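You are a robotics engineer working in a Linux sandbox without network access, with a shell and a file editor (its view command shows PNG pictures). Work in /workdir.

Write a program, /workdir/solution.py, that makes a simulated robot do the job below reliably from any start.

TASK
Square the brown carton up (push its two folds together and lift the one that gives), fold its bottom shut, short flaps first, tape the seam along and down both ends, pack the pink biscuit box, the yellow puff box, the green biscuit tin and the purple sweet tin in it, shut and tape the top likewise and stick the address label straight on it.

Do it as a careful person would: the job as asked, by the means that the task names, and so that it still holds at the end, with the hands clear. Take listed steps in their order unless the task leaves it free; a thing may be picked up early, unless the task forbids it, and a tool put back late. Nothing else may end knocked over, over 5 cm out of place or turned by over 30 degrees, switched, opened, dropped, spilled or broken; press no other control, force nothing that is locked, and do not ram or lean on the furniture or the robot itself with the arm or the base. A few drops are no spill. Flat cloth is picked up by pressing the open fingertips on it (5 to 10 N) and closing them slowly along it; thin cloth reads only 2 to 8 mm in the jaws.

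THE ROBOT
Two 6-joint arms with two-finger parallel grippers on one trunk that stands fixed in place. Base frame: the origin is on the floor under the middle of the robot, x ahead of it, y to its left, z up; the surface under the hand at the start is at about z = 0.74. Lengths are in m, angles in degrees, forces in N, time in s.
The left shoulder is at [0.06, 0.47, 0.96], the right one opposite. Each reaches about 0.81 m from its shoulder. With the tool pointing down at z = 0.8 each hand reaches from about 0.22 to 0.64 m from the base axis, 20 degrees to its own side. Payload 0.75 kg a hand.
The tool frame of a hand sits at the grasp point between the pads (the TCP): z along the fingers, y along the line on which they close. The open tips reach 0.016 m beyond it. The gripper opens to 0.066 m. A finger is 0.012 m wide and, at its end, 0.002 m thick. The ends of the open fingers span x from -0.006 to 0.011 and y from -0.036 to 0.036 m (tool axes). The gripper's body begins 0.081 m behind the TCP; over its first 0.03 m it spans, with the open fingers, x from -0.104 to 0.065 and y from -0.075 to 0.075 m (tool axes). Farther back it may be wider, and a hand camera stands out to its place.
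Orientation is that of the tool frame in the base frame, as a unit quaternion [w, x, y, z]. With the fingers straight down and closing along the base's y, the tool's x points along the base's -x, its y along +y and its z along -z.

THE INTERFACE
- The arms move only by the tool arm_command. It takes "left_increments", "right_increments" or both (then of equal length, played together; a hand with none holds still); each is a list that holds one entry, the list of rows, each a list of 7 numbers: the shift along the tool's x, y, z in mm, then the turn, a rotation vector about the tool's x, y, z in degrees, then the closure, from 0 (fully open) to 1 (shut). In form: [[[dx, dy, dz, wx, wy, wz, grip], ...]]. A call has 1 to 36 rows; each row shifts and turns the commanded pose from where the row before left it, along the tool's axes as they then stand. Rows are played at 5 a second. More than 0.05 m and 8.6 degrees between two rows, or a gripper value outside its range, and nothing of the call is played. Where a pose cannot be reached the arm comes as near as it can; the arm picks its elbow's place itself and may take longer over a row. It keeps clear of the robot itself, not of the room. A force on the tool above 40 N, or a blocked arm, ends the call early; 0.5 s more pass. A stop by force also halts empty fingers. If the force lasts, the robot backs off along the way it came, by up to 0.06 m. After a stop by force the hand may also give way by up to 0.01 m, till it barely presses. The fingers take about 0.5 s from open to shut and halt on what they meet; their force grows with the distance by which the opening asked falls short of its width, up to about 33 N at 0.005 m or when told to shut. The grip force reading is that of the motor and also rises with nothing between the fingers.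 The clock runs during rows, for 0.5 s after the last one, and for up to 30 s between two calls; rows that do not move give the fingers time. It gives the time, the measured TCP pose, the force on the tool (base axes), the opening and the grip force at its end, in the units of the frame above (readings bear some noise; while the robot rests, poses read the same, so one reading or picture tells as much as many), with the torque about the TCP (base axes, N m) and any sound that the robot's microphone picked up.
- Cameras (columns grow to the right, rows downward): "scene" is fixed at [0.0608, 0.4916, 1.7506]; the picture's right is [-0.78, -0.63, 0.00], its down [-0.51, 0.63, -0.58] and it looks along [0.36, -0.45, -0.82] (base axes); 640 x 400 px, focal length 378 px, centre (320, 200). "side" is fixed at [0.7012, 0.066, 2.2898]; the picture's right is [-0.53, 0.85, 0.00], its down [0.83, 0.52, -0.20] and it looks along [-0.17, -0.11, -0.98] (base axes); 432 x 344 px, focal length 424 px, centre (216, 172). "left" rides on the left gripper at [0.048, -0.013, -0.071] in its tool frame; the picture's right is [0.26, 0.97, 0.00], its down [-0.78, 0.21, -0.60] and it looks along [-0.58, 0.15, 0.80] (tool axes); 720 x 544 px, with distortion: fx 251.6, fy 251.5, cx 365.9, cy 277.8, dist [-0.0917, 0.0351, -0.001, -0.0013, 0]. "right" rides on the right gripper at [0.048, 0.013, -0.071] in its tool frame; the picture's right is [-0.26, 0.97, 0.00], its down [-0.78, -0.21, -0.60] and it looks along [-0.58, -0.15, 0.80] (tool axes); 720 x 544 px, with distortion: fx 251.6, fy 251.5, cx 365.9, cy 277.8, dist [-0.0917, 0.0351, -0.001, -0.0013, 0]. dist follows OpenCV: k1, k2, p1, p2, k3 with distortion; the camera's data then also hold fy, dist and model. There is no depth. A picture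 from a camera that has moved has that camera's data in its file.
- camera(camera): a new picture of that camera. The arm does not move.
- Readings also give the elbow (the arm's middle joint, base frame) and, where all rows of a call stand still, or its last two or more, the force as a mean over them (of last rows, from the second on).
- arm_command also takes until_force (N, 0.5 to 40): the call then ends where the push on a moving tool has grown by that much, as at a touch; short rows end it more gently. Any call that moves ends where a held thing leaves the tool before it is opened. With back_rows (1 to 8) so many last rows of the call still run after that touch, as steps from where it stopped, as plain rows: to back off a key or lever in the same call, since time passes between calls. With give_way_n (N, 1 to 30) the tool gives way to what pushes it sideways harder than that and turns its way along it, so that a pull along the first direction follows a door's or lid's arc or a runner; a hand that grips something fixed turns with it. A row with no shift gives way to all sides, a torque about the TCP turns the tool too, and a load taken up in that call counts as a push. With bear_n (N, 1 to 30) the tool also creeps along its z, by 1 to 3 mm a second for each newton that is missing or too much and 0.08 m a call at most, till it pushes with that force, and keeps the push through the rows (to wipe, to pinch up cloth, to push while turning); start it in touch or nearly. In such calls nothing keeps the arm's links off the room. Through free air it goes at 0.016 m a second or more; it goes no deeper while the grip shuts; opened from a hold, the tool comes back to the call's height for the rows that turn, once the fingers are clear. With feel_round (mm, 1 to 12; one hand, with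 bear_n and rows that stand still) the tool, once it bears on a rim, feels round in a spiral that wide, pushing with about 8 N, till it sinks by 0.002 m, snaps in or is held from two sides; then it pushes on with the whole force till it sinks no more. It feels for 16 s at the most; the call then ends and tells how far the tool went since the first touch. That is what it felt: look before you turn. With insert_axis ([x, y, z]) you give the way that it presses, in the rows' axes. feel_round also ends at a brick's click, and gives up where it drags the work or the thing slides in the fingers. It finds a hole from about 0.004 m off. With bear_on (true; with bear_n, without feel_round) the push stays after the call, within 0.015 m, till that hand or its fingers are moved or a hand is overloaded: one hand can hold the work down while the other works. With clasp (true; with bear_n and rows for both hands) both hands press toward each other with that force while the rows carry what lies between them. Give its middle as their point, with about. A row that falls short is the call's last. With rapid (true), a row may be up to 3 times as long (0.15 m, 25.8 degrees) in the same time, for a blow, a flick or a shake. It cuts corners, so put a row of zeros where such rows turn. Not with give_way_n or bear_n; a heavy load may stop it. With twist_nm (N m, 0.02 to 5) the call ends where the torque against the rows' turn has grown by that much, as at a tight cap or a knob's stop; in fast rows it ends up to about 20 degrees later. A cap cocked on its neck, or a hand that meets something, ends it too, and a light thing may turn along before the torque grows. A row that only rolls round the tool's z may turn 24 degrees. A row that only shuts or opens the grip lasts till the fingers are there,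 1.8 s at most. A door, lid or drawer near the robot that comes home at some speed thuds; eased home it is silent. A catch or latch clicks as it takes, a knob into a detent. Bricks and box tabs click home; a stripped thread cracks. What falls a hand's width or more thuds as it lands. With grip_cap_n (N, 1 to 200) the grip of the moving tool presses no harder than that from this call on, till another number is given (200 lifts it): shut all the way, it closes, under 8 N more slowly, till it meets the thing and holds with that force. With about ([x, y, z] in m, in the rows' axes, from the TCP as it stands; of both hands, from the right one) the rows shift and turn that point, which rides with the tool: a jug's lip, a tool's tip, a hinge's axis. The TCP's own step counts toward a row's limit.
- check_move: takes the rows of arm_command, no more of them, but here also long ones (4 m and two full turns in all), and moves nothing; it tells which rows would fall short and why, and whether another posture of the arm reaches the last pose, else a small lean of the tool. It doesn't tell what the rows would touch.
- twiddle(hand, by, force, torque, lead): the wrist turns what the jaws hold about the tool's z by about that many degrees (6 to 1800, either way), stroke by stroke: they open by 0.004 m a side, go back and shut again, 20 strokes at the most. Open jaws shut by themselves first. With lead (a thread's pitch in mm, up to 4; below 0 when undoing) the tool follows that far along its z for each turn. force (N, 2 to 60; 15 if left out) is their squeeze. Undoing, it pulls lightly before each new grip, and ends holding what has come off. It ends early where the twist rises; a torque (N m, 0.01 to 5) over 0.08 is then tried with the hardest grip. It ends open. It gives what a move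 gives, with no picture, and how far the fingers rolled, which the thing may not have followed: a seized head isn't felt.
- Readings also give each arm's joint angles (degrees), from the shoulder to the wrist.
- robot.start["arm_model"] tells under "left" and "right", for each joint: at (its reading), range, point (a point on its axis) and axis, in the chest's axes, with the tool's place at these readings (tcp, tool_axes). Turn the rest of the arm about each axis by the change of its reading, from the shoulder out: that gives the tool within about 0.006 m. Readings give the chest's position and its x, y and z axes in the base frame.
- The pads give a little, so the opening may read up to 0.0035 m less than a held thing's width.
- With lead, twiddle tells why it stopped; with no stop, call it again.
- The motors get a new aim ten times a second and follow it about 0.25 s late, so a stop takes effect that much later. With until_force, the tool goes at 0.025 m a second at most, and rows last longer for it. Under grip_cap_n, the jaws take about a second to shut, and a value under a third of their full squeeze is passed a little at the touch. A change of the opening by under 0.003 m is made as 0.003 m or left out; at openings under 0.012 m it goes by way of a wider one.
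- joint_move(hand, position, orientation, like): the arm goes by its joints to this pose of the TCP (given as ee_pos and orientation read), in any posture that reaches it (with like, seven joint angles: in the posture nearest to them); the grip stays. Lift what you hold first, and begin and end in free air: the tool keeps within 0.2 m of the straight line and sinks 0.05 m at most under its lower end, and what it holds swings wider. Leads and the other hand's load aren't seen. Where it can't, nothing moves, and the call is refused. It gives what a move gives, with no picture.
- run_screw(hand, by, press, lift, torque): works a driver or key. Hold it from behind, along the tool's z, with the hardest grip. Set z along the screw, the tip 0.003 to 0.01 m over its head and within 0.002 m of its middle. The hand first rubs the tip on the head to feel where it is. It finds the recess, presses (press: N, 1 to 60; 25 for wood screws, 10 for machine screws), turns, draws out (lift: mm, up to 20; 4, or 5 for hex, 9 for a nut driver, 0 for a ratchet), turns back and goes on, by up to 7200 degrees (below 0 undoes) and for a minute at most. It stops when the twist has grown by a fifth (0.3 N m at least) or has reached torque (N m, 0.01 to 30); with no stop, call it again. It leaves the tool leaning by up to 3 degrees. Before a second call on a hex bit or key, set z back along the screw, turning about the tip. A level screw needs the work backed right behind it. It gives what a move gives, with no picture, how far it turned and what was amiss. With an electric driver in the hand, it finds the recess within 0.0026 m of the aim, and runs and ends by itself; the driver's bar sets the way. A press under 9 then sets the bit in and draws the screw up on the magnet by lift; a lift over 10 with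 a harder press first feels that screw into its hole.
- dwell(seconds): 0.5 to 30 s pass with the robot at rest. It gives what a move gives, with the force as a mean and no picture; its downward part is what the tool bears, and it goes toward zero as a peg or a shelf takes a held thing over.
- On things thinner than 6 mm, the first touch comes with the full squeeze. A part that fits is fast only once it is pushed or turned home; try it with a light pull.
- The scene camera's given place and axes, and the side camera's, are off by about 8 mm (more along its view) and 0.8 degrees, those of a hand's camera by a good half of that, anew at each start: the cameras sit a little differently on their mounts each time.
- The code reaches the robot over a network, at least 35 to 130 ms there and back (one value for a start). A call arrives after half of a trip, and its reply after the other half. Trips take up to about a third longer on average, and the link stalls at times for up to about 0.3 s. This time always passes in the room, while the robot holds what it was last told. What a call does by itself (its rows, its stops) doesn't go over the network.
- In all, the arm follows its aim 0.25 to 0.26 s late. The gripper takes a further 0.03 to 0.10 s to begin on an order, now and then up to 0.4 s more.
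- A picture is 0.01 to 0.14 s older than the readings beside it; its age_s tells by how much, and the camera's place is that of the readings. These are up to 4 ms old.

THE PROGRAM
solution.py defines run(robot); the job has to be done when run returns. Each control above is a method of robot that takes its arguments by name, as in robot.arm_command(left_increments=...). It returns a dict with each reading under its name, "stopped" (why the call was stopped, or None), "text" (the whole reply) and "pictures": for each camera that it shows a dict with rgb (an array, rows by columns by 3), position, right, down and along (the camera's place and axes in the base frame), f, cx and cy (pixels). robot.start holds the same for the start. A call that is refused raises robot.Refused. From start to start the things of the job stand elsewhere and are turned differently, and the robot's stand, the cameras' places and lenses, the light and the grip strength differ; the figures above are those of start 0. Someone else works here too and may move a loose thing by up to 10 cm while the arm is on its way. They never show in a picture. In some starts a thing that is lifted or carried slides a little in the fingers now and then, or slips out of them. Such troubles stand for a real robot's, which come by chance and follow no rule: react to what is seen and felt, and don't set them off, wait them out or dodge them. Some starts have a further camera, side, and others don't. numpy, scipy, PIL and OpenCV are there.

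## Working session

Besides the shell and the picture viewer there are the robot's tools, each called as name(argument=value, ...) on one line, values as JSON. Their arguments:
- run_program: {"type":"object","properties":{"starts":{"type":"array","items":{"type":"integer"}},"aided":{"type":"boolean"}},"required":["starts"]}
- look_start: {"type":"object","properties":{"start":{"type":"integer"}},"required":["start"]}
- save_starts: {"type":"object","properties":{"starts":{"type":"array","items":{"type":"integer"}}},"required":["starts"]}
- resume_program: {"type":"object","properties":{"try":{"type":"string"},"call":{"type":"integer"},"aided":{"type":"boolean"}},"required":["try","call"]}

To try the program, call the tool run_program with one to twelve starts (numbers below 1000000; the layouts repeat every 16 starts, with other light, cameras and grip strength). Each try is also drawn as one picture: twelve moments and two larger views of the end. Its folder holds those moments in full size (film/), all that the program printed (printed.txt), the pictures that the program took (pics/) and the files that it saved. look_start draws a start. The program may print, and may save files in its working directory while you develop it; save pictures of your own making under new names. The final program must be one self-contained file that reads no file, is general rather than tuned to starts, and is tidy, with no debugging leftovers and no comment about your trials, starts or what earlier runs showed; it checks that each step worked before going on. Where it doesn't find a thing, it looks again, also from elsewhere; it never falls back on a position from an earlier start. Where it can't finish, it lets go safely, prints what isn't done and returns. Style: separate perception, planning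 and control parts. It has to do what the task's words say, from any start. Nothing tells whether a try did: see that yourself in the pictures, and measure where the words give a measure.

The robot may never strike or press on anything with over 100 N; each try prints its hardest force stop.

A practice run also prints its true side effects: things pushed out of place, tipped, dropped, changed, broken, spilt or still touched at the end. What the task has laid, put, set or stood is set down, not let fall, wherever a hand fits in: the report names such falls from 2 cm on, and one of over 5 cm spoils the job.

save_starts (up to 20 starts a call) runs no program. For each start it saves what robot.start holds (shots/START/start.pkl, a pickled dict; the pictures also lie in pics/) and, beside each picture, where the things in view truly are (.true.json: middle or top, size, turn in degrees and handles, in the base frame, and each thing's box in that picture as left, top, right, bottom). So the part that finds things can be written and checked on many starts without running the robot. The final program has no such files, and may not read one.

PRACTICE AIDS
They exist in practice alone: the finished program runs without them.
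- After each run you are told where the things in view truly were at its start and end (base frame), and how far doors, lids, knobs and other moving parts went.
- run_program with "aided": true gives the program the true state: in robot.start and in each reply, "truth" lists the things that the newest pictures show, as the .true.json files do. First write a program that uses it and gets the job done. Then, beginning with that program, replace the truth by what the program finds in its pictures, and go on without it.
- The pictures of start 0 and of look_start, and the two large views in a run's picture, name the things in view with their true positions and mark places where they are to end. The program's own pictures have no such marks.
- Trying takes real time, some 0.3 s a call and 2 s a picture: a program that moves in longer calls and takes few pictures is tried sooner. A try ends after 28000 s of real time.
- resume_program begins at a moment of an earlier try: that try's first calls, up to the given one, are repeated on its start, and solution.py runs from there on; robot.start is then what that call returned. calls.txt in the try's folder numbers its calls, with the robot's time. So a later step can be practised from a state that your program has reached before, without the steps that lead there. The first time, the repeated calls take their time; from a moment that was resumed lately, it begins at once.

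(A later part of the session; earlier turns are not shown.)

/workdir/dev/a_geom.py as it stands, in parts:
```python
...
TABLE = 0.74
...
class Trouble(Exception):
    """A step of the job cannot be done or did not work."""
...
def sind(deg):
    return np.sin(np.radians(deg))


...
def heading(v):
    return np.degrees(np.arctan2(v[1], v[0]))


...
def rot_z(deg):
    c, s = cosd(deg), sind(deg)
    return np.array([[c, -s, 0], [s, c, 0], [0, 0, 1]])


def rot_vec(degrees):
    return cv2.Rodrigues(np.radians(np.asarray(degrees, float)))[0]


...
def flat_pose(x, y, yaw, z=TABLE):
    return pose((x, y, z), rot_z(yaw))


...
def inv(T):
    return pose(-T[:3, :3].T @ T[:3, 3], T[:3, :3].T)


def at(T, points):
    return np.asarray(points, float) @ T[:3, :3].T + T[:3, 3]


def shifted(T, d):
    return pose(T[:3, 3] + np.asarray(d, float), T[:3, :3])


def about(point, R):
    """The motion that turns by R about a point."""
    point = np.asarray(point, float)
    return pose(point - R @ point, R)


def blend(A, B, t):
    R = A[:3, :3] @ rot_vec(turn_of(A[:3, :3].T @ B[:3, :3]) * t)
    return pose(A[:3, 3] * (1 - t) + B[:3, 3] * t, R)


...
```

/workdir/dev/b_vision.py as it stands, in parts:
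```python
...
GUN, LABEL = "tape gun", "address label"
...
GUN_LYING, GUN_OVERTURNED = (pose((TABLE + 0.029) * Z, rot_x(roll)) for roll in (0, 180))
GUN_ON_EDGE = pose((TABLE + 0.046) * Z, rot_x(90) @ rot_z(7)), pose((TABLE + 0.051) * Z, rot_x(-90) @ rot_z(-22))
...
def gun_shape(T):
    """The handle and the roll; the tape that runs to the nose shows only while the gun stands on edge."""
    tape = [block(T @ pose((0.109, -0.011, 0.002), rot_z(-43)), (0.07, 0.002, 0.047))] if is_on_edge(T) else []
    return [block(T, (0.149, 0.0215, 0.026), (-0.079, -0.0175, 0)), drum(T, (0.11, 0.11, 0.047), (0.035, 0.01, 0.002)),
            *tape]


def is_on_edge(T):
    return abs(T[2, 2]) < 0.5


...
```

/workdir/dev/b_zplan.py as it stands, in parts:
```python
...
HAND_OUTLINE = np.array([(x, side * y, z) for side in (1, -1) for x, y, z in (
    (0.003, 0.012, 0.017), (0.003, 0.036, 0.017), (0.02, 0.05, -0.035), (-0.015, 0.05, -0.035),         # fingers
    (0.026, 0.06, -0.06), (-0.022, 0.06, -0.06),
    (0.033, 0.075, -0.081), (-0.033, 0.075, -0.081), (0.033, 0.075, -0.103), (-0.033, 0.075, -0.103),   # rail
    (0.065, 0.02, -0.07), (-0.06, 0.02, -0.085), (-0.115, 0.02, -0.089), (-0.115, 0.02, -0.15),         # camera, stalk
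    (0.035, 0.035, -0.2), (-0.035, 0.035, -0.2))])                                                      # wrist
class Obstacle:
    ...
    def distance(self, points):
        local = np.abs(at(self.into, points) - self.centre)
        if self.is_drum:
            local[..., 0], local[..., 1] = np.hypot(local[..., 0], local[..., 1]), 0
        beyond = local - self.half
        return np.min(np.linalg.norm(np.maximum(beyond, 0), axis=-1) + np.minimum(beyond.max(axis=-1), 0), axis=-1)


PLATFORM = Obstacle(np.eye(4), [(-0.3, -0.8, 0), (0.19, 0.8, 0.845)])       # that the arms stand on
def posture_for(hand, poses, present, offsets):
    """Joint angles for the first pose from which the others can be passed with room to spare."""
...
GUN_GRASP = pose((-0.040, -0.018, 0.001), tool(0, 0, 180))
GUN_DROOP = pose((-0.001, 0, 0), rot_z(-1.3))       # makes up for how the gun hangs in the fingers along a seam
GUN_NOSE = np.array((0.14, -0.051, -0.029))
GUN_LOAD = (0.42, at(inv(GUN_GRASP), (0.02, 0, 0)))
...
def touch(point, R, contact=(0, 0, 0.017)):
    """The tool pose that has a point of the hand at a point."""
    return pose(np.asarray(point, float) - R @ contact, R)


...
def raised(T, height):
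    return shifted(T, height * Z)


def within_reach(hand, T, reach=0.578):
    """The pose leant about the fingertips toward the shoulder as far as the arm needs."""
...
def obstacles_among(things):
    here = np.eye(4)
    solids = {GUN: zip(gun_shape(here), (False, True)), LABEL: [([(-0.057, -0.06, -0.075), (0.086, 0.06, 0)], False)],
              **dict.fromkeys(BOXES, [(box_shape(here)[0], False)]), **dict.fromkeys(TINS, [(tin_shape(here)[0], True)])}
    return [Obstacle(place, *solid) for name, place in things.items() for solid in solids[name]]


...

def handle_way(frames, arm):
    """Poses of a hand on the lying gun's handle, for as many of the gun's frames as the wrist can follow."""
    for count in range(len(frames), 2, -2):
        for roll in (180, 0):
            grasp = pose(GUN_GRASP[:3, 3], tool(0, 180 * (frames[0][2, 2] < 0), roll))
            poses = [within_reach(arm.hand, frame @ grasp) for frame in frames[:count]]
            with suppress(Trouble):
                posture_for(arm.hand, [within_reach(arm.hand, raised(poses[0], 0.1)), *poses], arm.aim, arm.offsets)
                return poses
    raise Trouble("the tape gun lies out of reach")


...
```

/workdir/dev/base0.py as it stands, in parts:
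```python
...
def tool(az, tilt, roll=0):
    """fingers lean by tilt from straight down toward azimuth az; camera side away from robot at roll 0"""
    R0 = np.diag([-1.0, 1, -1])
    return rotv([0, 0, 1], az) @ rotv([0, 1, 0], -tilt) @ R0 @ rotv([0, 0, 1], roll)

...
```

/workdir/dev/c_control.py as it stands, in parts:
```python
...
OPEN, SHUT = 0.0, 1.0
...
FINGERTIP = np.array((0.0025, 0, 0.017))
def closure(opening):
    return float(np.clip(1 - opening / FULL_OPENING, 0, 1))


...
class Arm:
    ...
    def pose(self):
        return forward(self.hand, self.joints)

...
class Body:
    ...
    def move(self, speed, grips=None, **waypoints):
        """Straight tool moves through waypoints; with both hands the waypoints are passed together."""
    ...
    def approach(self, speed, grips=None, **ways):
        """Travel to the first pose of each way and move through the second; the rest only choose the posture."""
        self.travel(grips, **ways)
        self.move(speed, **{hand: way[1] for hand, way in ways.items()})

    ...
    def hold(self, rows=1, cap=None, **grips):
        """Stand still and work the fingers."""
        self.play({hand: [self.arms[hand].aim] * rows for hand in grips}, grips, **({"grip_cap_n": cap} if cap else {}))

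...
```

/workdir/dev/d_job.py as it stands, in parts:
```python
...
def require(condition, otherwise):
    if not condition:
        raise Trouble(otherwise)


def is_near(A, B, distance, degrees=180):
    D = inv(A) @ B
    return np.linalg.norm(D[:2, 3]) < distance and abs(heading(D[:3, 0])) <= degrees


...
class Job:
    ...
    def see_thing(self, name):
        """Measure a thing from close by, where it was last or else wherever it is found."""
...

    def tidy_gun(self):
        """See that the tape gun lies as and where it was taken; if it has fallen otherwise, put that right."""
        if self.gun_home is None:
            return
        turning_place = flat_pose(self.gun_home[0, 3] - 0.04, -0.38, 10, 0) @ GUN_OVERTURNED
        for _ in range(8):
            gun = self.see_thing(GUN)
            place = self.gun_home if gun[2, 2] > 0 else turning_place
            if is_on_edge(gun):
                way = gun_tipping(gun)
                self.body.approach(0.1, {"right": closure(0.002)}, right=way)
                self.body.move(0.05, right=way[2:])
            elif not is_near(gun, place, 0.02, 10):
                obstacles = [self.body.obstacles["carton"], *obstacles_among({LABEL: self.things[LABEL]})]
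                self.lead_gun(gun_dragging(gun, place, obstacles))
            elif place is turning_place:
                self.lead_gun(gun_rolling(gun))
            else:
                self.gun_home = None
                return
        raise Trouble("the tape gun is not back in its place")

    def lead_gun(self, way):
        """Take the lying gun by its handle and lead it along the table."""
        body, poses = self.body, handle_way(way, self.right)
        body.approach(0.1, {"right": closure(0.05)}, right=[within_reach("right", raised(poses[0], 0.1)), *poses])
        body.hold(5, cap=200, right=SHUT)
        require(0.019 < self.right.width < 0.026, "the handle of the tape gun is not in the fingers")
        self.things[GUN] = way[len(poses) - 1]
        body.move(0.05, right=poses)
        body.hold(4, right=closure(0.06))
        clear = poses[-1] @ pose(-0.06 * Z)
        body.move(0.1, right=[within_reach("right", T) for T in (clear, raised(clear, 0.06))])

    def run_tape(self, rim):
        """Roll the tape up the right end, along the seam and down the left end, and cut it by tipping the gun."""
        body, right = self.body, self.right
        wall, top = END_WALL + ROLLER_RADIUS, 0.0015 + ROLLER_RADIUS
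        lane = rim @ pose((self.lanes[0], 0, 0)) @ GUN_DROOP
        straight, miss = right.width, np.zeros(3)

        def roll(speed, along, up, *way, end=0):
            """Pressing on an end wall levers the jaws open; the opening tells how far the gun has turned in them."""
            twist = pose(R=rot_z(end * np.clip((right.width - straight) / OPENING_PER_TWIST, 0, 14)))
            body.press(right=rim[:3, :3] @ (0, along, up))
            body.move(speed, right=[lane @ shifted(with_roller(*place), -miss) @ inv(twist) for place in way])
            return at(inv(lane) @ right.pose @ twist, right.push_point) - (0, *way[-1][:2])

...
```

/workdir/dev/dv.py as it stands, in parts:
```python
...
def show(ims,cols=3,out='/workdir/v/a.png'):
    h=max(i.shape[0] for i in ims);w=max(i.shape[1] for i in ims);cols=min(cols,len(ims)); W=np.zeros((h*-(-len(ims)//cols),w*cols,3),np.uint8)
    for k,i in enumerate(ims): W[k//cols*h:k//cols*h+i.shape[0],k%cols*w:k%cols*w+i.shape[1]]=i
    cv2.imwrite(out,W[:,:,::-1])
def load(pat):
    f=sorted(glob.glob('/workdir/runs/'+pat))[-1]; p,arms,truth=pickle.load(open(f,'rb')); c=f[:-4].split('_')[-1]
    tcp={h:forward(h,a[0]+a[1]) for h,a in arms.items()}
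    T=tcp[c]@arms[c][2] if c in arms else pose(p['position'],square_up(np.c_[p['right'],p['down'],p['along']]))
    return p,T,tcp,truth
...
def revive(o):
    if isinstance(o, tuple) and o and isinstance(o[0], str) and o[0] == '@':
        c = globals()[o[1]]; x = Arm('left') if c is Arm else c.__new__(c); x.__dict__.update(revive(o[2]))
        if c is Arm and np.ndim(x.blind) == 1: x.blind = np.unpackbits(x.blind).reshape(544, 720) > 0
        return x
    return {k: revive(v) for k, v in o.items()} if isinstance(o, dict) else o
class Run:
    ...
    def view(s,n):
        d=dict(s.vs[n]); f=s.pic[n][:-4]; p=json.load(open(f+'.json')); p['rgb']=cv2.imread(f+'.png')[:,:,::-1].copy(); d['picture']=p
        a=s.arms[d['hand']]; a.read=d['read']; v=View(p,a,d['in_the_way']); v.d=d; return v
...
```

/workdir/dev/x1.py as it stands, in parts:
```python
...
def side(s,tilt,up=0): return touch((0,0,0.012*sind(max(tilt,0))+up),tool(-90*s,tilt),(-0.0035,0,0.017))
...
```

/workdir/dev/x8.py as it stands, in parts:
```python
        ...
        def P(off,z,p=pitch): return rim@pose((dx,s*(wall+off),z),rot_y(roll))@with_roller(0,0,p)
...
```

```bash
cd /workdir/dev; rm -f /workdir/v/a.png; cat > q14.py <<'E'
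exec(open('/workdir/dev/dv.py').read())
r=Run('112_start131'); ims=[]
for n in (264,270):
    v=r.view(n); im=v.d['picture']['rgb']; im=(255*(im/255.)**0.7).astype(np.uint8)
    ims.append(cv2.resize(im[130:400,200:540],None,fx=2,fy=2,interpolation=cv2.INTER_CUBIC))
show(ims,2)
E
python3 q14.py; sed -n 60,80p dv.py; sed -n '/^def find_thing/,/^def /p' b_vision.py; sed -n '/^def is_on_edge/,/^def /p' b_vision.py; grep -n "LIMIT\|^def room_in_joints" -A2 a_geom.py | head -30
```

```text
    def view(s,n):
        d=dict(s.vs[n]); f=s.pic[n][:-4]; p=json.load(open(f+'.json')); p['rgb']=cv2.imread(f+'.png')[:,:,::-1].copy(); d['picture']=p
        a=s.arms[d['hand']]; a.read=d['read']; v=View(p,a,d['in_the_way']); v.d=d; return v
    def moves(s,a,b):
        for n,t,w,r,H in s.rec:
            if a<=n<=b: print(n,f'{t:.0f}',w,r[0] or '',*[f"| {h[0]} {x['pose'][:3,3]} e{((x['pose']-x['goal'])[:3,3]*1000).round().astype(int)} P{x['push'].round().astype(int)} w{x['width']}" for h,x in H.items()])
def evim(ev,scale=0.6): return cv2.resize(np.uint8(np.repeat(ev[::-1,::-1,None],3,2)*127+128),None,fx=scale,fy=scale,interpolation=cv2.INTER_AREA)
def taping(pat,k=0):
    R=Run(pat); L=open(R.d+'log.txt').read().split('\n'); st=[int(l.split('call')[1].split()[0]) for l in L if '> run_tape' in l][k]
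    heard={int(l.split()[1]):l.split('heard: ')[1] for l in L if 'heard' in l}
    c=revive(pickle.load(open(R.d+f'state_{st:03d}.pkl','rb'))[2]).carton; out=[]
    for n,t,w,_,H in R.rec:
        if st+3<n<st+24 and w[0]=='run_tape':
            if 'right' in H:
                P,G=(inv(c.rim)@H['right'][k]@inv(GUN_GRASP)@ROLLER for k in ('pose','goal')); out.append(f"{n} {(P[:3,3]*1000).round().astype(int)} e{((P-G)[:3,3]*1000).round().astype(int)} p{-np.degrees(np.arctan2(P[2,0],P[1,0])):.0f} w{H['right']['width']*1000:.1f} {heard.get(n,'')}")
            else: out.append(f"{n} L e{((inv(c.rim)@H['left']['pose']-inv(c.rim)@H['left']['goal'])[:3,3]*1000).round().astype(int)}")
    print(pat,' | '.join(out).replace('[ ','[').replace('  ',' '))
def taping(pat,k=0,F=False):
    R=Run(pat); L=open(R.d+'log.txt').read().split('\n'); st=[int(l.split('call')[1].split()[0]) for l in L if '> run_tape' in l][k]
    heard={int(l.split()[1]):l.split('heard: ')[1] for l in L if 'heard' in l}
    c=revive(pickle.load(open(R.d+f'state_{st:03d}.pkl','rb'))[2]).carton; out=[]
def find_thing(view, name, expected=None, floor=TABLE + BOARD):
    if name in BOXES:
        colour = pink if "pink" in name else yellow
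        return find_shape(view, colour, box_shape, [pose((floor + BOX_SIZE[2]) * Z)], 180, expected, glossy=True)
    if name in TINS:
        return find_tin(view, "purple" in name, floor + TIN_SIZE[2])
    if name == GUN:
        rests = (GUN_LYING, GUN_OVERTURNED, *GUN_ON_EDGE)
        return find_shape(view, blue_or_orange, gun_shape, rests, 360, expected, telltale=sky_blue)
    return find_shape(view, white, label_shape, [pose(FEEDER_TOP * Z)], 180, expected)


def find_hanging_label(view, expected):
def is_on_edge(T):
    return abs(T[2, 2]) < 0.5


class Carton:
    """The carton's place, its shear, and the angles of its upper flaps: near, far, left and right."""

    def __init__(self, stance, x, y, yaw, shear, flaps=(0, 0, 0, 0)):
        self.stance, self.x, self.y, self.yaw, self.shear = stance, x, y, yaw, shear
        self.flaps = np.array(flaps, float)

    @staticmethod
    def lying_on(base, shear):
        x, y, _ = at(base, -HALF_WIDTH * sind(shear) * Y)
        return Carton("lying", x, y, heading(base[:3, 0]), shear)

    @staticmethod
    def standing(stance, place, flaps):
        return Carton(stance, *place[:2, 3], heading(place[:3, 0]), 0.0, flaps)

    def with_flaps(self, *flaps):
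        return self.like(np.r_[self.numbers[:4], flaps])

    @property
    def numbers(self):
        return np.r_[self.x, self.y, self.yaw, self.shear, self.flaps]

    def like(self, numbers):
        return Carton(self.stance, *numbers[:4], numbers[4:8])

    @property
    def middle(self):
        """Frame in the middle of the walls: y along the long ones, z toward the upper opening."""
        if self.stance == "lying":
            return pose((self.x, self.y, TABLE + CARD + HALF_WIDTH * cosd(self.shear)), rot_z(self.yaw) @ rot_y(-90))
        legs = FLAP + 0.001 if self.stance == "bottom up" else 0.0025
        return flat_pose(self.x, self.y, self.yaw, TABLE + legs + HALF_HEIGHT)

    @property
    def base(self):
        """Frame on the table, in the middle of the wall that the carton lies on."""
        return flat_pose(self.x, self.y, self.yaw) @ pose(HALF_WIDTH * sind(self.shear) * Y)

    @property
    def rim(self):
        """Frame in the middle of the upper opening, level with the hinges of the long flaps."""
        return self.middle @ pose(HALF_HEIGHT * Z)

    def solids(self):
        across = np.array([cosd(self.shear), -sind(self.shear), 0])
        outward = np.array([-X, X, np.cross(Z, across), np.cross(across, Z)])
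        along = np.array([Y, Y, across, across])
        centres = np.array([-HALF_WIDTH * across, HALF_WIDTH * across, HALF_LENGTH * Y, -HALF_LENGTH * Y])
        centres = centres + outward * CARD / 2
        length = np.repeat([HALF_LENGTH, HALF_WIDTH], 2)[:, None]
        height = np.repeat([HALF_HEIGHT, HALF_HEIGHT - SHORT_DROP], 2)[:, None]
        panels = [(centres, along * length, outward * CARD / 2, height * Z)]
        for end, angles in ((1, self.flaps[:, None]), (-1, np.full((4, 1), 90.0 * (self.stance == "upright")))):
            way, face = end * cosd(angles) * Z - sind(angles) * outward, end * sind(angles) * Z + cosd(angles) * outward
            panels.append((centres + end * height * Z + way * FLAP / 2, along * (length - 0.003), face * CARD / 2,
                           way * FLAP / 2))
        centre, *halves = (np.vstack(part) for part in zip(*panels))
        return list(at(self.middle, centre[:, None] + CORNERS @ np.stack(halves, axis=1)))


def paint(hulls, shape, scale=1.0):
172:def room_in_joints(q, offsets=0.0):
173-    """Degrees to the nearest joint limit; a nearly straight elbow counts as one."""
174-    if q is None:
```

View /workdir/v/a.png

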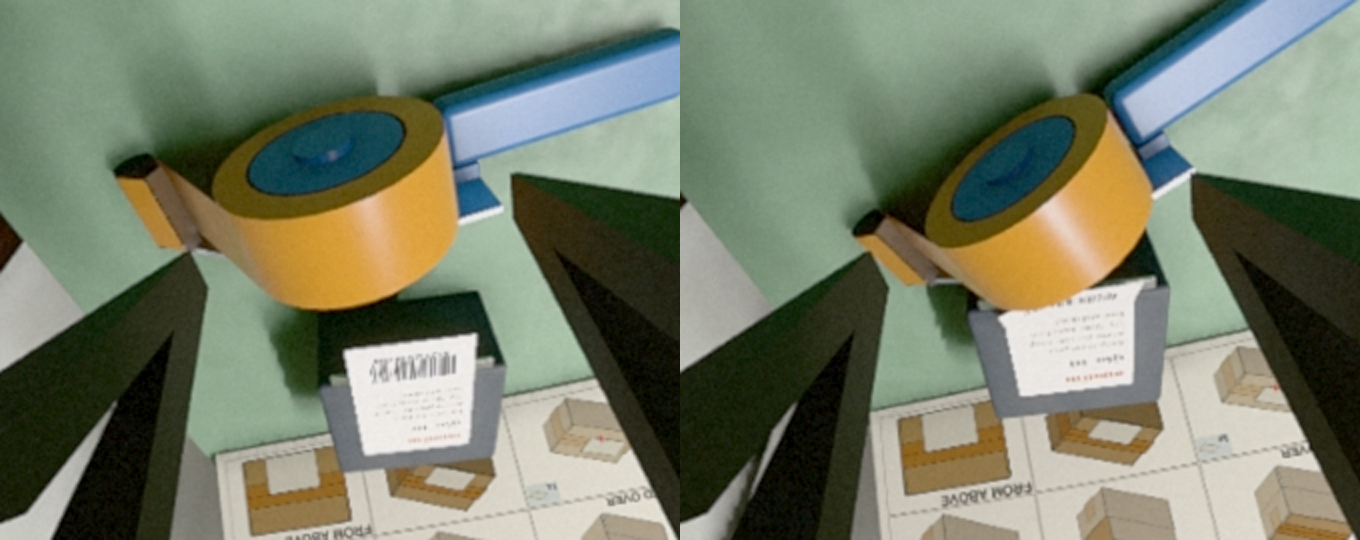

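```bash
cd /workdir/dev; python3 - <<'E'
s=open('b_zplan.py').read()
i=s.index('def handle_way')
s=s[:i]+'''# Ways of a tape gun that has fallen, each a list of its frames:

def gun_grips(gun):
    """Hand poses in the gun's frame: on the handle while it lies, on the top of the roll while it stands on edge."""
    if is_on_edge(gun):
        top, across = at(gun, GUN_HUB) + 0.026 * Z, heading(gun[:3, 2])
        return [inv(gun) @ touch(top, tool(across + turn, 0), FINGERTIP) for turn in (90, -90)]
    return [pose(GUN_GRASP[:3, 3], tool(0, 180 * (gun[2, 2] < 0), roll)) for roll in (180, 0)]


def freest_first(ways, obstacles):
    """The ways, sorted by how well the gun and the hand on it keep clear of obstacles."""
    outline = np.vstack([at(inv(ways[0][0]), np.vstack(gun_shape(ways[0][0]))), GUN_NOSE * (1, 1, 0),
                         *(at(grip, HAND_OUTLINE) for grip in gun_grips(ways[0][0]))])

    def crowding(way):
        points = np.array([at(frame, outline) for frame in way])
        return np.sum(np.maximum(0.015 - np.min([o.distance(points) for o in (PLATFORM, *obstacles)], axis=0), 0))

    return sorted(ways, key=crowding)


def gun_sliding(gun, end):
    """Ways along the table to an end, straight or bowed, turning early or late."""
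    return [[shifted(pose(blend(gun, end, t)[:3, 3], blend(gun, end, t ** delay)[:3, :3]),
                     np.array((x, y, 0)) * sind(180 * t)) for t in np.linspace(0, 1, 13)]
            for x in (0, -0.04, 0.04) for y in (0, -0.04, 0.04) for delay in (1, 0.5, 2)]


def gun_dragging(gun, end, obstacles):
    """The lying gun's freest way to an end, and then ever shorter parts of it."""
    way = freest_first(gun_sliding(gun, end), obstacles)[0]
    return [way[:count] for count in range(len(way), 2, -2)]


def gun_rolling(overturned):
    """The overturned gun's way up onto the rim of its roll."""
    rim = at(overturned, (0.035, 0.065, 0.027))
    return [[about(rim, rot_vec(overturned[:3, 0] * angle)) @ overturned for angle in np.linspace(0, 84, 8)]]


def gun_righting(gun, home, obstacles):
    """Ways that carry the gun, as it stands on edge, to a free place near home and lean it far toward its side."""
    ways, hub = [], at(gun, GUN_HUB)
    for turn in sorted(range(-180, 180, 30), key=abs):
        for place in ((home[0, 3] + x, y, 0) for x in (0, -0.04) for y in (-0.39, -0.34, -0.44)):
            upright = pose(place, rot_z(turn)) @ pose(-hub * (1, 1, 0)) @ gun
            foot, axis = at(upright, GUN_HUB * (1, 1, -12)) - 0.055 * Z, np.cross(upright[:3, 2], Z)
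            ways.append([gun, *(raised(blend(gun, upright, t), 0.012) for t in np.linspace(0, 1, 7)),
                         *(raised(about(foot, rot_vec(axis * angle)) @ upright, 0.006) for angle in (20, 40, 55))])
    return freest_first(ways, obstacles)


def leading(ways, arm):
    """The end of the first way that the hand can lead the gun along, and the hand's poses on that way."""
    for way in ways:
        for grip in gun_grips(way[0]):
            poses = [within_reach(arm.hand, frame @ grip) for frame in way]
            with suppress(Trouble):
                posture_for(arm.hand, [within_reach(arm.hand, raised(poses[0], 0.1)), *poses], arm.aim, arm.offsets)
                return way[-1], poses
    raise Trouble("the tape gun lies out of reach")
'''
s=s.replace("GUN_NOSE = np.array((0.14, -0.051, -0.029))","GUN_NOSE, GUN_HUB = np.array((0.14, -0.051, -0.029)), np.array((0.035, 0.01, 0.002))")
s=s.replace("at(upright, GUN_HUB * (1, 1, -12))","at(upright, GUN_HUB - 0.026 * Z)")
open('b_zplan.py','w').write(s)
s=open('d_job.py').read()
i=s.index('    def tidy_gun'); j=s.index('    def run_tape')
s=s[:i]+'''    def tidy_gun(self):
        """See that the tape gun lies as and where it was taken; if it has fallen otherwise, put that right."""
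        if self.gun_home is None:
            return
        turning_place = flat_pose(self.gun_home[0, 3] - 0.04, -0.38, 10, 0) @ GUN_OVERTURNED
        obstacles = [self.body.obstacles["carton"], *obstacles_among({LABEL: self.things[LABEL]})]
        for _ in range(8):
            gun = self.see_thing(GUN)
            place = self.gun_home if gun[2, 2] > 0 else turning_place
            if is_on_edge(gun):
                self.lead_gun(partial(gun_righting, home=self.gun_home, obstacles=obstacles), 0.047)
            elif not is_near(gun, place, 0.02, 10):
                self.lead_gun(partial(gun_dragging, end=place, obstacles=obstacles), 0.022)
            elif place is turning_place:
                self.lead_gun(gun_rolling, 0.022)
            else:
                self.gun_home = None
                return
        raise Trouble("the tape gun is not back in its place")

    def lead_gun(self, ways_of, width):
        """Take the gun where it has that width, and lead it along one of its ways."""
        body, gun, opening = self.body, self.things[GUN], closure(width + 0.028)
        end, poses = leading(ways_of(gun), self.right)
        body.approach(0.1, {"right": opening}, right=[
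            within_reach("right", raised(poses[0], 0.1)), within_reach("right", raised(poses[0], 0.05)), *poses])
        body.move(0.05, right=poses[0])
        body.hold(5, cap=200, right=SHUT)
        require(abs(self.right.width - width) < 0.005, "the tape gun is not in the fingers")
        self.things[GUN] = end
        body.move(0.05, right=poses)
        body.hold(4, right=closure(width + 0.038))
        clear = poses[-1] @ pose(-0.06 * Z)
        body.move(0.05, right=[within_reach("right", T) for T in (clear, raised(clear, 0.06))])

'''+s[j:]
open('d_job.py','w').write(s)
E
cat > q15.py <<'E'
exec(open('/workdir/dev/dv.py').read())
import time
j=revive(pickle.load(open('/workdir/runs/112_start131/state_261.pkl','rb'))[2]); arm=j.body.arms['right']
obs=[j.body.obstacles['carton'],*obstacles_among({LABEL:j.things[LABEL]})]; print(j.gun_home[:3,3], j.things[LABEL][:3,3])
for x,y in ((0.52,-0.39),(0.42,-0.35),(0.35,-0.42)):
  for k in (0,1):
    for yaw in range(-180,180,45):
        gun=flat_pose(x,y,yaw,0)@GUN_ON_EDGE[k]; t=time.time()
        ways=gun_righting(gun,j.gun_home,obs)
        try:
            end,poses=leading(ways,arm); w=[w for w in ways if w[-1] is end][0]; P=np.array([at(T,HAND_OUTLINE) for T in poses])
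            print((x,y),k,yaw,'#',[id(w) for w in ways].index(id(w)),end[:3,3],round(heading(end[:3,0])),round(end[2,2],2),'clear',[round(1000*o.distance(P).min()) for o in (PLATFORM,*obs)],round(1000*(P[...,2].min()-TABLE)),f'{time.time()-t:.1f}s')
        except Trouble as e: print((x,y),k,yaw,e,f'{time.time()-t:.1f}s')
E
python3 q15.py
```

```text
[ 0.467 -0.4    0.769] [ 0.674 -0.416  0.815]
(0.52, -0.39) 0 -180 # 0 [ 0.45  -0.288  0.794] -54 0.82 clear [179, 4, 90] 60 0.1s
(0.52, -0.39) 0 -135 # 0 [ 0.523 -0.399  0.794] -129 0.82 clear [206, 146, 32] 51 0.1s
(0.52, -0.39) 0 -90 # 0 [ 0.524 -0.434  0.794] -114 0.82 clear [215, 192, 40] 57 0.1s
(0.52, -0.39) 0 -45 # 0 [ 0.523 -0.399  0.794] -129 0.82 clear [206, 146, 32] 51 0.1s
(0.52, -0.39) 0 0 # 8 [ 0.422 -0.374  0.794] 96 0.82 clear [59, 59, 63] 49 0.2s
(0.52, -0.39) 0 45 # 0 [ 0.411 -0.431  0.794] 51 0.82 clear [92, 57, 50] 49 0.1s
(0.52, -0.39) 0 90 # 0 [ 0.422 -0.424  0.794] 96 0.82 clear [59, 81, 66] 49 0.1s
(0.52, -0.39) 0 135 # 0 [ 0.459 -0.446  0.794] 141 0.82 clear [92, 134, 101] 49 0.1s
(0.52, -0.39) 1 -180 # 12 [ 0.413 -0.354  0.795] -108 0.82 clear [59, 103, 113] 44 0.3s
(0.52, -0.39) 1 -135 # 0 [ 0.455 -0.376  0.795] -153 0.82 clear [88, 57, 91] 44 0.1s
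(0.52, -0.39) 1 -90 # 0 [ 0.413 -0.354  0.795] -108 0.82 clear [59, 103, 57] 44 0.1s
(0.52, -0.39) 1 -45 # 0 [ 0.403 -0.403  0.795] -63 0.82 clear [88, 149, 48] 44 0.1s
(0.52, -0.39) 1 0 # 0 [ 0.431 -0.444  0.795] -18 0.82 clear [215, 142, 60] 44 0.1s
(0.52, -0.39) 1 45 # 0 [ 0.44  -0.454  0.795] 27 0.82 clear [169, 126, 42] 44 0.1s
(0.52, -0.39) 1 90 # 0 [ 0.456 -0.498  0.795] 42 0.82 clear [177, 124, 46] 46 0.1s
(0.52, -0.39) 1 135 # 0 [ 0.531 -0.377  0.795] 117 0.82 clear [220, 80, 72] 52 0.1s
(0.42, -0.35) 0 -180 # 0 [ 0.434 -0.446  0.794] 156 0.82 clear [100, 107, 149] 49 0.1s
(0.42, -0.35) 0 -135 # 0 [ 0.523 -0.399  0.794] -129 0.82 clear [139, 145, 32] 51 0.1s
(0.42, -0.35) 0 -90 # 0 [ 0.524 -0.434  0.794] -114 0.82 clear [172, 149, 40] 57 0.1s
(0.42, -0.35) 0 -45 # 0 [ 0.476 -0.334  0.794] -39 0.82 clear [195, 80, 74] 57 0.1s
(0.42, -0.35) 0 0 # 0 [ 0.461 -0.384  0.794] -24 0.82 clear [212, 93, 60] 51 0.1s
(0.42, -0.35) 0 45 # 0 [ 0.411 -0.431  0.794] 51 0.82 clear [92, 57, 120] 49 0.1s
(0.42, -0.35) 0 90 # 0 [ 0.422 -0.424  0.794] 96 0.82 clear [59, 36, 118] 49 0.1s
(0.42, -0.35) 0 135 # 0 [ 0.459 -0.446  0.794] 141 0.82 clear [92, 83, 130] 49 0.1s
(0.42, -0.35) 1 -180 # 0 [ 0.486 -0.411  0.795] 132 0.82 clear [146, 72, 44] 44 0.1s
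(0.42, -0.35) 1 -135 # 0 [ 0.455 -0.376  0.795] -153 0.82 clear [88, 57, 118] 44 0.1s
(0.42, -0.35) 1 -90 # 0 [ 0.413 -0.354  0.795] -108 0.82 clear [59, 98, 117] 44 0.1s
(0.42, -0.35) 1 -45 # 0 [ 0.403 -0.403  0.795] -63 0.82 clear [88, 128, 127] 44 0.1s
(0.42, -0.35) 1 0 # 0 [ 0.431 -0.444  0.795] -18 0.82 clear [213, 105, 103] 44 0.1s
(0.42, -0.35) 1 45 # 0 [ 0.44  -0.454  0.795] 27 0.82 clear [169, 89, 42] 44 0.1s
(0.42, -0.35) 1 90 # 0 [ 0.456 -0.498  0.795] 42 0.82 clear [170, 81, 46] 46 0.1s
(0.42, -0.35) 1 135 # 0 [ 0.531 -0.377  0.795] 117 0.82 clear [148, 80, 72] 52 0.1s
(0.35, -0.42) 0 -180 # 0 [ 0.474 -0.496  0.794] 156 0.82 clear [94, 184, 133] 49 0.1s
(0.35, -0.42) 0 -135 # 0 [ 0.523 -0.399  0.794] -129 0.82 clear [93, 146, 32] 51 0.1s
(0.35, -0.42) 0 -90 # 0 [ 0.524 -0.434  0.794] -114 0.82 clear [113, 204, 40] 57 0.1s
(0.35, -0.42) 0 -45 # 0 [ 0.476 -0.334  0.794] -39 0.82 clear [134, 80, 74] 57 0.1s
(0.35, -0.42) 0 0 # 0 [ 0.461 -0.384  0.794] -24 0.82 clear [148, 93, 60] 51 0.1s
(0.35, -0.42) 0 45 # 0 [ 0.411 -0.431  0.794] 51 0.82 clear [92, 57, 120] 49 0.1s
(0.35, -0.42) 0 90 # 0 [ 0.422 -0.424  0.794] 96 0.82 clear [59, 103, 118] 49 0.1s
(0.35, -0.42) 0 135 # 0 [ 0.459 -0.446  0.794] 141 0.82 clear [92, 146, 130] 49 0.1s
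(0.35, -0.42) 1 -180 # 0 [ 0.526 -0.411  0.795] 132 0.82 clear [88, 92, 55] 45 0.1s
(0.35, -0.42) 1 -135 # 0 [ 0.455 -0.376  0.795] -153 0.82 clear [88, 57, 118] 44 0.1s
(0.35, -0.42) 1 -90 # 0 [ 0.413 -0.354  0.795] -108 0.82 clear [59, 103, 117] 44 0.1s
(0.35, -0.42) 1 -45 # 0 [ 0.403 -0.403  0.795] -63 0.82 clear [88, 149, 127] 44 0.1s
(0.35, -0.42) 1 0 # 0 [ 0.431 -0.444  0.795] -18 0.82 clear [148, 145, 103] 44 0.1s
(0.35, -0.42) 1 45 # 0 [ 0.44  -0.454  0.795] 27 0.82 clear [119, 157, 42] 44 0.1s
(0.35, -0.42) 1 90 # 0 [ 0.456 -0.498  0.795] 42 0.82 clear [111, 174, 46] 46 0.1s
(0.35, -0.42) 1 135 # 0 [ 0.531 -0.377  0.795] 117 0.82 clear [90, 80, 72] 52 0.1s
```

```bash
cd /workdir/dev; python3 - <<'E'
s=open('b_zplan.py').read()
s=s.replace('''    for turn in sorted(range(-180, 180, 30), key=abs):
        for place in ((home[0, 3] + x, y, 0) for x in (0, -0.04) for y in (-0.39, -0.34, -0.44)):
            upright = pose(place, rot_z(turn)) @ pose(-hub * (1, 1, 0)) @ gun
''','''    for yaw in sorted(range(-180, 180, 30), key=abs):
        for place in ((home[0, 3] + x, y, 0) for x in (0.02, -0.02) for y in (-0.41, -0.36, -0.46)):
            upright = pose(place, rot_z(yaw - heading(gun[:3, 0]))) @ pose(-hub * (1, 1, 0)) @ gun
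''')
open('b_zplan.py','w').write(s)
E
python3 q15.py | awk '{print}' | cut -c1-110 | head -32; ./mk 'RESUME="/workdir/runs/111_start131/state_261.pkl"; STOP=7; FILM=("lead_gun",)'
```

```text
[ 0.467 -0.4    0.769] [ 0.674 -0.416  0.815]
(0.52, -0.39) 0 -180 # 0 [ 0.481 -0.354  0.794] -24 0.82 clear [210, 0, 74] 54 0.1s
(0.52, -0.39) 0 -135 # 0 [ 0.414 -0.414  0.794] 6 0.82 clear [195, 28, 93] 49 0.1s
(0.52, -0.39) 0 -90 # 0 [ 0.414 -0.414  0.794] 6 0.82 clear [195, 28, 62] 49 0.1s
(0.52, -0.39) 0 -45 # 0 [ 0.544 -0.454  0.794] -114 0.82 clear [233, 191, 53] 60 0.1s
(0.52, -0.39) 0 0 # 8 [ 0.442 -0.394  0.794] 96 0.82 clear [73, 76, 63] 49 0.2s
(0.52, -0.39) 0 45 # 0 [ 0.395 -0.437  0.794] 36 0.82 clear [115, 40, 50] 49 0.1s
(0.52, -0.39) 0 90 # 0 [ 0.414 -0.414  0.794] 6 0.82 clear [195, 28, 66] 49 0.1s
(0.52, -0.39) 0 135 # 0 [ 0.414 -0.414  0.794] 6 0.82 clear [195, 28, 100] 49 0.1s
(0.52, -0.39) 1 -180 # 18 [ 0.433 -0.374  0.795] -108 0.82 clear [68, 122, 95] 44 0.4s
(0.52, -0.39) 1 -135 # 0 [ 0.451 -0.464  0.795] -18 0.82 clear [224, 163, 81] 44 0.1s
(0.52, -0.39) 1 -90 # 0 [ 0.451 -0.464  0.795] -18 0.82 clear [235, 163, 57] 44 0.1s
(0.52, -0.39) 1 -45 # 0 [ 0.451 -0.464  0.795] -18 0.82 clear [235, 162, 48] 44 0.1s
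(0.52, -0.39) 1 0 # 0 [ 0.451 -0.464  0.795] -18 0.82 clear [235, 154, 60] 44 0.1s
(0.52, -0.39) 1 45 # 0 [ 0.451 -0.464  0.795] -18 0.82 clear [235, 126, 50] 44 0.1s
(0.52, -0.39) 1 90 # 0 [ 0.451 -0.464  0.795] -18 0.82 clear [235, 75, 69] 44 0.1s
(0.52, -0.39) 1 135 # 0 [ 0.451 -0.464  0.795] -18 0.82 clear [221, 76, 91] 44 0.1s
(0.42, -0.35) 0 -180 # 1 [ 0.481 -0.354  0.794] -24 0.82 clear [150, 0, 74] 54 0.1s
(0.42, -0.35) 0 -135 # 0 [ 0.414 -0.414  0.794] 6 0.82 clear [139, 28, 101] 49 0.1s
(0.42, -0.35) 0 -90 # 0 [ 0.414 -0.414  0.794] 6 0.82 clear [172, 28, 101] 49 0.1s
(0.42, -0.35) 0 -45 # 0 [ 0.414 -0.414  0.794] 6 0.82 clear [195, 28, 101] 49 0.1s
(0.42, -0.35) 0 0 # 0 [ 0.414 -0.414  0.794] 6 0.82 clear [195, 28, 101] 49 0.1s
(0.42, -0.35) 0 45 # 0 [ 0.414 -0.414  0.794] 6 0.82 clear [195, 28, 101] 49 0.1s
(0.42, -0.35) 0 90 # 0 [ 0.414 -0.414  0.794] 6 0.82 clear [176, 28, 101] 49 0.1s
(0.42, -0.35) 0 135 # 0 [ 0.414 -0.414  0.794] 6 0.82 clear [141, 28, 101] 49 0.1s
(0.42, -0.35) 1 -180 # 12 [ 0.483 -0.475  0.795] 12 0.82 clear [146, 108, 57] 44 0.3s
(0.42, -0.35) 1 -135 # 0 [ 0.451 -0.464  0.795] -18 0.82 clear [136, 149, 112] 44 0.1s
(0.42, -0.35) 1 -90 # 0 [ 0.451 -0.464  0.795] -18 0.82 clear [173, 152, 112] 44 0.1s
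(0.42, -0.35) 1 -45 # 0 [ 0.451 -0.464  0.795] -18 0.82 clear [197, 128, 112] 44 0.1s
(0.42, -0.35) 1 0 # 0 [ 0.451 -0.464  0.795] -18 0.82 clear [213, 105, 112] 44 0.1s
(0.42, -0.35) 1 45 # 0 [ 0.451 -0.464  0.795] -18 0.82 clear [194, 76, 112] 44 0.1s
(0.42, -0.35) 1 90 # 0 [ 0.451 -0.464  0.795] -18 0.82 clear [170, 34, 112] 44 0.1s
```

resume_program(try="111_start131", call=261, aided=true)

```text
start 131: the program ran to its end; ended at 501 s after 103 calls; force stops 0; side effects: none; picture: runs/113_start131/film.png
truly, at the start (base frame, m): brown carton middle [0.458, 0.082, 0.742], turned -90.0 degrees; pink biscuit box middle [0.492, 0.305, 0.766], turned 55.0 degrees; brown carton inside top [0.416, 0.082, 0.818], turned -90.0 degrees; yellow puff box middle [0.414, 0.36, 0.766], turned 55.0 degrees; green biscuit tin middle [0.555, 0.393, 0.766], turned 55.0 degrees; purple sweet tin middle [0.477, 0.448, 0.766], turned 55.0 degrees; address label middle [0.666, -0.426, 0.815], turned -98.0 degrees; brown carton back bottom flap middle [0.372, -0.068, 0.751], turned to 0.0 degrees (shut 90.0, open 0.0); brown carton back wall middle [0.458, -0.068, 0.751], turned to 178.0 degrees (shut 90.0, open 0.0); order board middle [0.479, 0.369, 0.744], turned 55.0 degrees; brown carton front bottom flap middle [0.372, 0.082, 0.742], turned to 0.0 degrees (shut 90.0, open 0.0); brown carton left bottom flap middle [0.376, 0.117, 0.748], turned to 0.0 degrees (shut 90.0, open 0.0); brown carton back top flap middle [0.544, -0.068, 0.751], turned to 0.0 degrees (shut 90.0, open 0.0); brown carton left wall middle [0.458, 0.117, 0.748], turned to 2.0 degrees (shut 90.0, open 0.0); brown carton front top flap middle [0.545, 0.082, 0.742], turned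 to 0.0 degrees (shut 90.0, open 0.0); brown carton left top flap middle [0.541, 0.117, 0.748], turned to 0.0 degrees (shut 90.0, open 0.0)
truly, at the end (base frame, m): brown carton middle [0.355, -0.114, 0.864], turned -34.0 degrees; pink biscuit box middle [0.492, 0.305, 0.766], turned 55.0 degrees; brown carton inside top [0.398, -0.05, 0.906], turned -34.0 degrees; yellow puff box middle [0.414, 0.36, 0.766], turned 55.0 degrees; green biscuit tin middle [0.555, 0.393, 0.766], turned 55.0 degrees; purple sweet tin middle [0.477, 0.448, 0.766], turned 55.0 degrees; address label middle [0.666, -0.426, 0.815], turned -98.0 degrees; blue tape gun middle [0.457, -0.409, 0.769], turned 11.0 degrees; brown carton front bottom flap middle [0.372, -0.089, 0.935], turned to 53.4 degrees (shut 90.0, open 0.0); order board middle [0.479, 0.369, 0.744], turned 55.0 degrees; brown carton right bottom flap middle [0.463, -0.093, 0.902], turned to 99.0 degrees (shut 90.0, open 0.0); brown carton right wall middle [0.493, -0.115, 0.864], turned to 87.4 degrees (shut 90.0, open 0.0); brown carton front top flap middle [0.355, -0.113, 0.778], turned to 1.2 degrees (shut 90.0, open 0.0); brown carton right top flap middle [0.493, -0.115, 0.782], turned to -0.0 degrees (shut 90.0, open 0.0); brown carton back bottom flap middle [0.429, -0.016, 0.935], turned to 53.4 degrees (shut 90.0, open 0.0); brown carton left bottom flap middle [0.338, -0.012, 0.902], turned to 99.5 degrees (shut 90.0, open 0.0)
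truly, parts that move: brown carton back bottom flap turns from 90 (shut) to 0 (open) degrees: 0 at the start, 0 to 73.9 on the way, 53.4 at the end; brown carton back wall turns from 90 (shut) to 0 (open) degrees: 178 at the start, 92.6 to 178 on the way, 92.6 at the end; brown carton front bottom flap turns from 90 (shut) to 0 (open) degrees: 0 at the start, 0 to 71.2 on the way, 53.4 at the end; brown carton left bottom flap turns from 90 (shut) to 0 (open) degrees: 0 at the start, 0 to 99.5 on the way, 99.5 at the end; brown carton back top flap turns from 90 (shut) to 0 (open) degrees: 0 at the start, 0 to 0.9 on the way, 0.9 at the end; brown carton left wall turns from 90 (shut) to 0 (open) degrees: 2 at the start, 2 to 87.4 on the way, 87.4 at the end; brown carton front top flap turns from 90 (shut) to 0 (open) degrees: 0 at the start, 0 to 1.2 on the way, 1.2 at the end; brown carton left top flap turns from 90 (shut) to 0 (open) degrees: 0 at the start, 0 to 0 on the way, 0 at the end
Trouble in trying to tape the bottom: the long flaps do not go down
Trouble in trying to tape the bottom: the long flaps do not go down
Trouble in trying to tape the bottom: the long flaps do not go down
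Trouble in trying to tape the bottom: the long flaps do not go down
Not done: tape the bottom
```

```bash
cd /workdir/dev; grep -v "snap\|heard" /workdir/runs/113_start131/log.txt | cut -c1-200 | head -50
```

```text
== 6 tape the bottom
  > tape_seam  call 261 t=374
  > tidy_gun  call 261 t=374
    thing 264 tape gun (array([ 0.523, -0.393,  0.786]), -89, [1, 0]) true [0.514, -0.398, 0.786] yaw -90.0 tilt 90
  > lead_gun  call 264 t=376
    thing 283 tape gun (array([ 0.41 , -0.418,  0.769]), 7, [0, 1]) true [0.401, -0.422, 0.769] yaw 6.0 tilt 0
  > lead_gun  call 283 t=402
    thing 300 tape gun (array([ 0.466, -0.404,  0.769]), 12, [0, 1]) true [0.457, -0.409, 0.769] yaw 11.0 tilt 0
    carton [303, 304] ('bottom up', [0.404, -0.048], [57, 3, 54, 54, 95, 95]) (272, 20, 100) 0.2s | mid [ 0.4   -0.053  0.864] yaw 56.0 tilt 90 bbf=53 btf=1 bw=93 fbf=53 ftf=1 lbf=100 ltf=0 lw=87 rbf=
  TROUBLE 307 the long flaps do not go down [('tape_seam', 1659), ('require', 1371)]
    307  l p [ 0.362 -0.024  0.946] err [ 0.6 -3.8 15.6] F [-0.3, -1.6, 6.2] w 0.0659
    307  r p [ 0.328 -0.16   1.08 ] err [ 2.1 -5.3 -1. ] F [0.9, 0.5, -0.7] w 0.0657
  > let_go  call 307 t=428
  > park  call 315 t=438
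== 6 tape the bottom
  > tape_seam  call 316 t=441
  > tidy_gun  call 316 t=441
    carton [319, 320] ('bottom up', [0.404, -0.048], [57, 4, 54, 54, 95, 95]) (280, 22, 100) 0.2s | mid [ 0.4   -0.053  0.864] yaw 56.0 tilt 90 bbf=53 btf~1 bw=93 fbf=53 ftf=1 lbf=100 ltf=0 lw=87 rbf=
  TROUBLE 323 the long flaps do not go down [('tape_seam', 1659), ('require', 1371)]
    323  l p [ 0.361 -0.026  0.947] err [-0.3 -5.9 17.4] F [0.1, -1.3, 6.2] w 0.0659
    323  r p [ 0.33  -0.159  1.08 ] err [ 2.2 -1.  -1.2] F [2.9, 3.4, 1.2] w 0.0657
  > let_go  call 323 t=448
  > park  call 331 t=458
== 6 tape the bottom
  > tape_seam  call 332 t=461
  > tidy_gun  call 332 t=461
    carton [335, 336] ('bottom up', [0.404, -0.047], [57, 3, 54, 54, 95, 95]) (272, 21, 100) 0.2s | mid [ 0.4   -0.053  0.864] yaw 56.0 tilt 90 bbf=53 btf=1 bw=93 fbf=53 ftf=1 lbf=100 ltf=0 lw=87 rbf=
  TROUBLE 339 the long flaps do not go down [('tape_seam', 1659), ('require', 1371)]
    339  l p [ 0.362 -0.024  0.947] err [ 0.4 -4.3 16.7] F [0.9, -0.5, 6.7] w 0.0659
    339  r p [ 0.328 -0.161  1.081] err [-0.7 -2.2 -0.2] F [1.2, 3.1, 0.5] w 0.0657
  > let_go  call 339 t=468
  > park  call 347 t=478
== 6 tape the bottom
  > tape_seam  call 348 t=481
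  > tidy_gun  call 348 t=481
    carton [351, 352] ('bottom up', [0.404, -0.047], [57, 3, 54, 54, 95, 95]) (278, 22, 100) 0.2s | mid [ 0.4   -0.053  0.864] yaw 56.0 tilt 90 bbf=53 btf~1 bw=93 fbf=53 ftf=1 lbf=100 ltf=0 lw=87 rbf=
  TROUBLE 355 the long flaps do not go down [('tape_seam', 1659), ('require', 1371)]
    355  l p [ 0.362 -0.025  0.947] err [ 1.2 -5.5 16.9] F [0.5, -0.5, 6.3] w 0.0659
    355  r p [ 0.326 -0.159  1.081] err [-1.8 -1.2  0.2] F [2.9, 1.7, 0.5] w 0.0657
  > let_go  call 355 t=488
  > park  call 363 t=498
end 364 500.9 mid [ 0.4   -0.053  0.864] yaw 56.0 tilt 90 bbf=53 btf~1 bw=93 fbf=53 ftf=1 lbf=100 ltf~0 lw~87 rbf=99 rtf=-0 rw~87 
```

```bash
cd /workdir/dev; cat > q16.py <<'E'
exec(open('/workdir/dev/dv.py').read())
for d in sorted(glob.glob('/workdir/runs/1[01][13-9]_start*'))+sorted(glob.glob('/workdir/runs/113*')):
    try: R=Run(d.split('/')[-1])
    except Exception as e: continue
    out=[]
    for n,t,w,r,H in R.rec:
        if w and w[0]=='tape_seam' and 'left' in H and H['left']['push'][2]==-12:
            x=H['left']; out.append(f"{n}:{((x['pose']-x['goal'])[:3,3]*1000).round().astype(int).tolist()}")
    print(d.split('/')[-1],*out)
E
python3 q16.py; grep -n "tape_seam" -A4 /workdir/runs/111_start131/log.txt | cut -c1-230 | head -12
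```

```text
101_start7
103_start7
104_start7
105_start12 233:[-2, -1, 1] 465:[0, 1, 1]
105_start13 229:[0, 0, 1] 460:[1, 1, 0]
105_start14 233:[0, -1, 2] 470:[0, 0, 1]
105_start15 231:[-1, -1, 2] 466:[-1, 0, 0]
105_start24 235:[0, -1, 2] 468:[1, 0, 1]
105_start25 230:[0, 0, 2] 461:[-1, -1, 0]
106_start101
106_start103 229:[0, 1, 1] 451:[1, 0, 0]
106_start104 237:[1, -1, 2] 459:[-1, -1, 1]
106_start105 248:[0, 0, 1] 470:[0, 0, 0]
106_start106 228:[0, 0, 1] 453:[-1, 1, 1]
106_start107 231:[0, 0, 2] 452:[0, 0, 0]
106_start111 228:[-2, -2, 2] 449:[-1, -1, 2]
106_start96 230:[-1, -1, 2] 452:[-2, 0, 0]
106_start97 258:[1, 1, 2] 486:[0, -2, 2]
106_start98 229:[-1, -1, 2] 454:[-1, 0, 0]
107_start103 235:[-1, -1, 1] 487:[1, 1, 0]
107_start114 238:[0, 0, 2] 462:[1, -1, 1]
107_start115 232:[0, -1, 2] 456:[0, 0, 1]
107_start117
107_start120 237:[-2, -2, 1] 461:[0, 0, 1]
107_start121 231:[0, -2, 3] 339:[-3, -2, 1] 449:[-2, -1, 1]
107_start15 236:[0, -1, 2] 460:[0, -1, 1] 568:[1, 1, 1] 676:[-1, -1, 1]
107_start96 232:[0, 0, 3] 454:[0, -1, 1]
108_start117 269:[-1, 0, 2] 497:[1, 1, 1]
108_start121 231:[0, -1, 2] 457:[1, 3, 2]
108_start122 219:[-2, -2, 2] 443:[-1, 1, 1]
108_start123 233:[-1, -1, 1] 484:[2, -1, 6]
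108_start124 234:[-1, -1, 2]
108_start125 237:[-1, -2, 3] 490:[-3, 0, -1] 578:[-1, 0, -1] 600:[-4, -2, -1]
108_start126 233:[-1, -1, 2] 456:[-1, 0, 1]
108_start15 235:[0, -1, 2] 458:[0, -1, 1]
109_start117
111_start128 232:[-1, -1, 2] 432:[-1, -1, 1]
111_start129 251:[0, 0, 3] 475:[0, -1, 1]
111_start130 215:[0, -1, 2] 418:[-2, 0, 1]
111_start131 237:[-2, -2, 2]
111_start132 244:[-2, -1, 2] 446:[-1, -1, 2]
111_start133 231:[-1, 0, 3] 435:[0, 0, 0]
111_start135 241:[-1, -1, 1] 444:[1, 0, 1]
111_start137 230:[0, -1, 2] 453:[0, 1, 2]
111_start140 234:[0, -1, 1] 462:[0, -1, 1]
111_start141 231:[0, 0, 1] 433:[-1, 1, 0]
113_start131 307:[1, -4, 16] 323:[0, -6, 17] 339:[0, -4, 17] 355:[1, -5, 17]
113_start131 307:[1, -4, 16] 323:[0, -6, 17] 339:[0, -4, 17] 355:[1, -5, 17]
35:  > tape_seam  call 230 t=327
36-  > tidy_gun  call 230 t=327
37-    carton [233, 234] ('bottom up', [0.402, -0.044], [57, 4, 46, 46, 95, 95]) (270, 20, 100) 0.3s | mid [ 0.398 -0.048  0.864] yaw 56.0 tilt 90 bbf=45 btf~1 bw=93 fbf=45 ftf=1 lbf=100 ltf=0 lw=87 rbf=99 rtf~-0 rw=87 
38-    carton [240] ('bottom up', [0.401, -0.044], [58, 3, 90, 90, 95, 95]) (125, 0, 50) 0.1s | mid [ 0.398 -0.048  0.864] yaw 56.0 tilt 90 bbf=90 btf~1 bw=93 fbf=90 ftf=1 lbf=100 ltf=0 lw=87 rbf=99 rtf~-0 rw=87 
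39-  > take_gun  call 240 t=336
--
49:  > tape_seam  call 261 t=374
50-  > tidy_gun  call 261 t=374
51-    thing 264 tape gun None true [0.514, -0.398, 0.786] yaw -90.0 tilt 90
52-    thing 267 tape gun None true [0.514, -0.398, 0.786] yaw -90.0 tilt 90
53-    thing 270 tape gun None true [0.514, -0.398, 0.786] yaw -90.0 tilt 90
--
```

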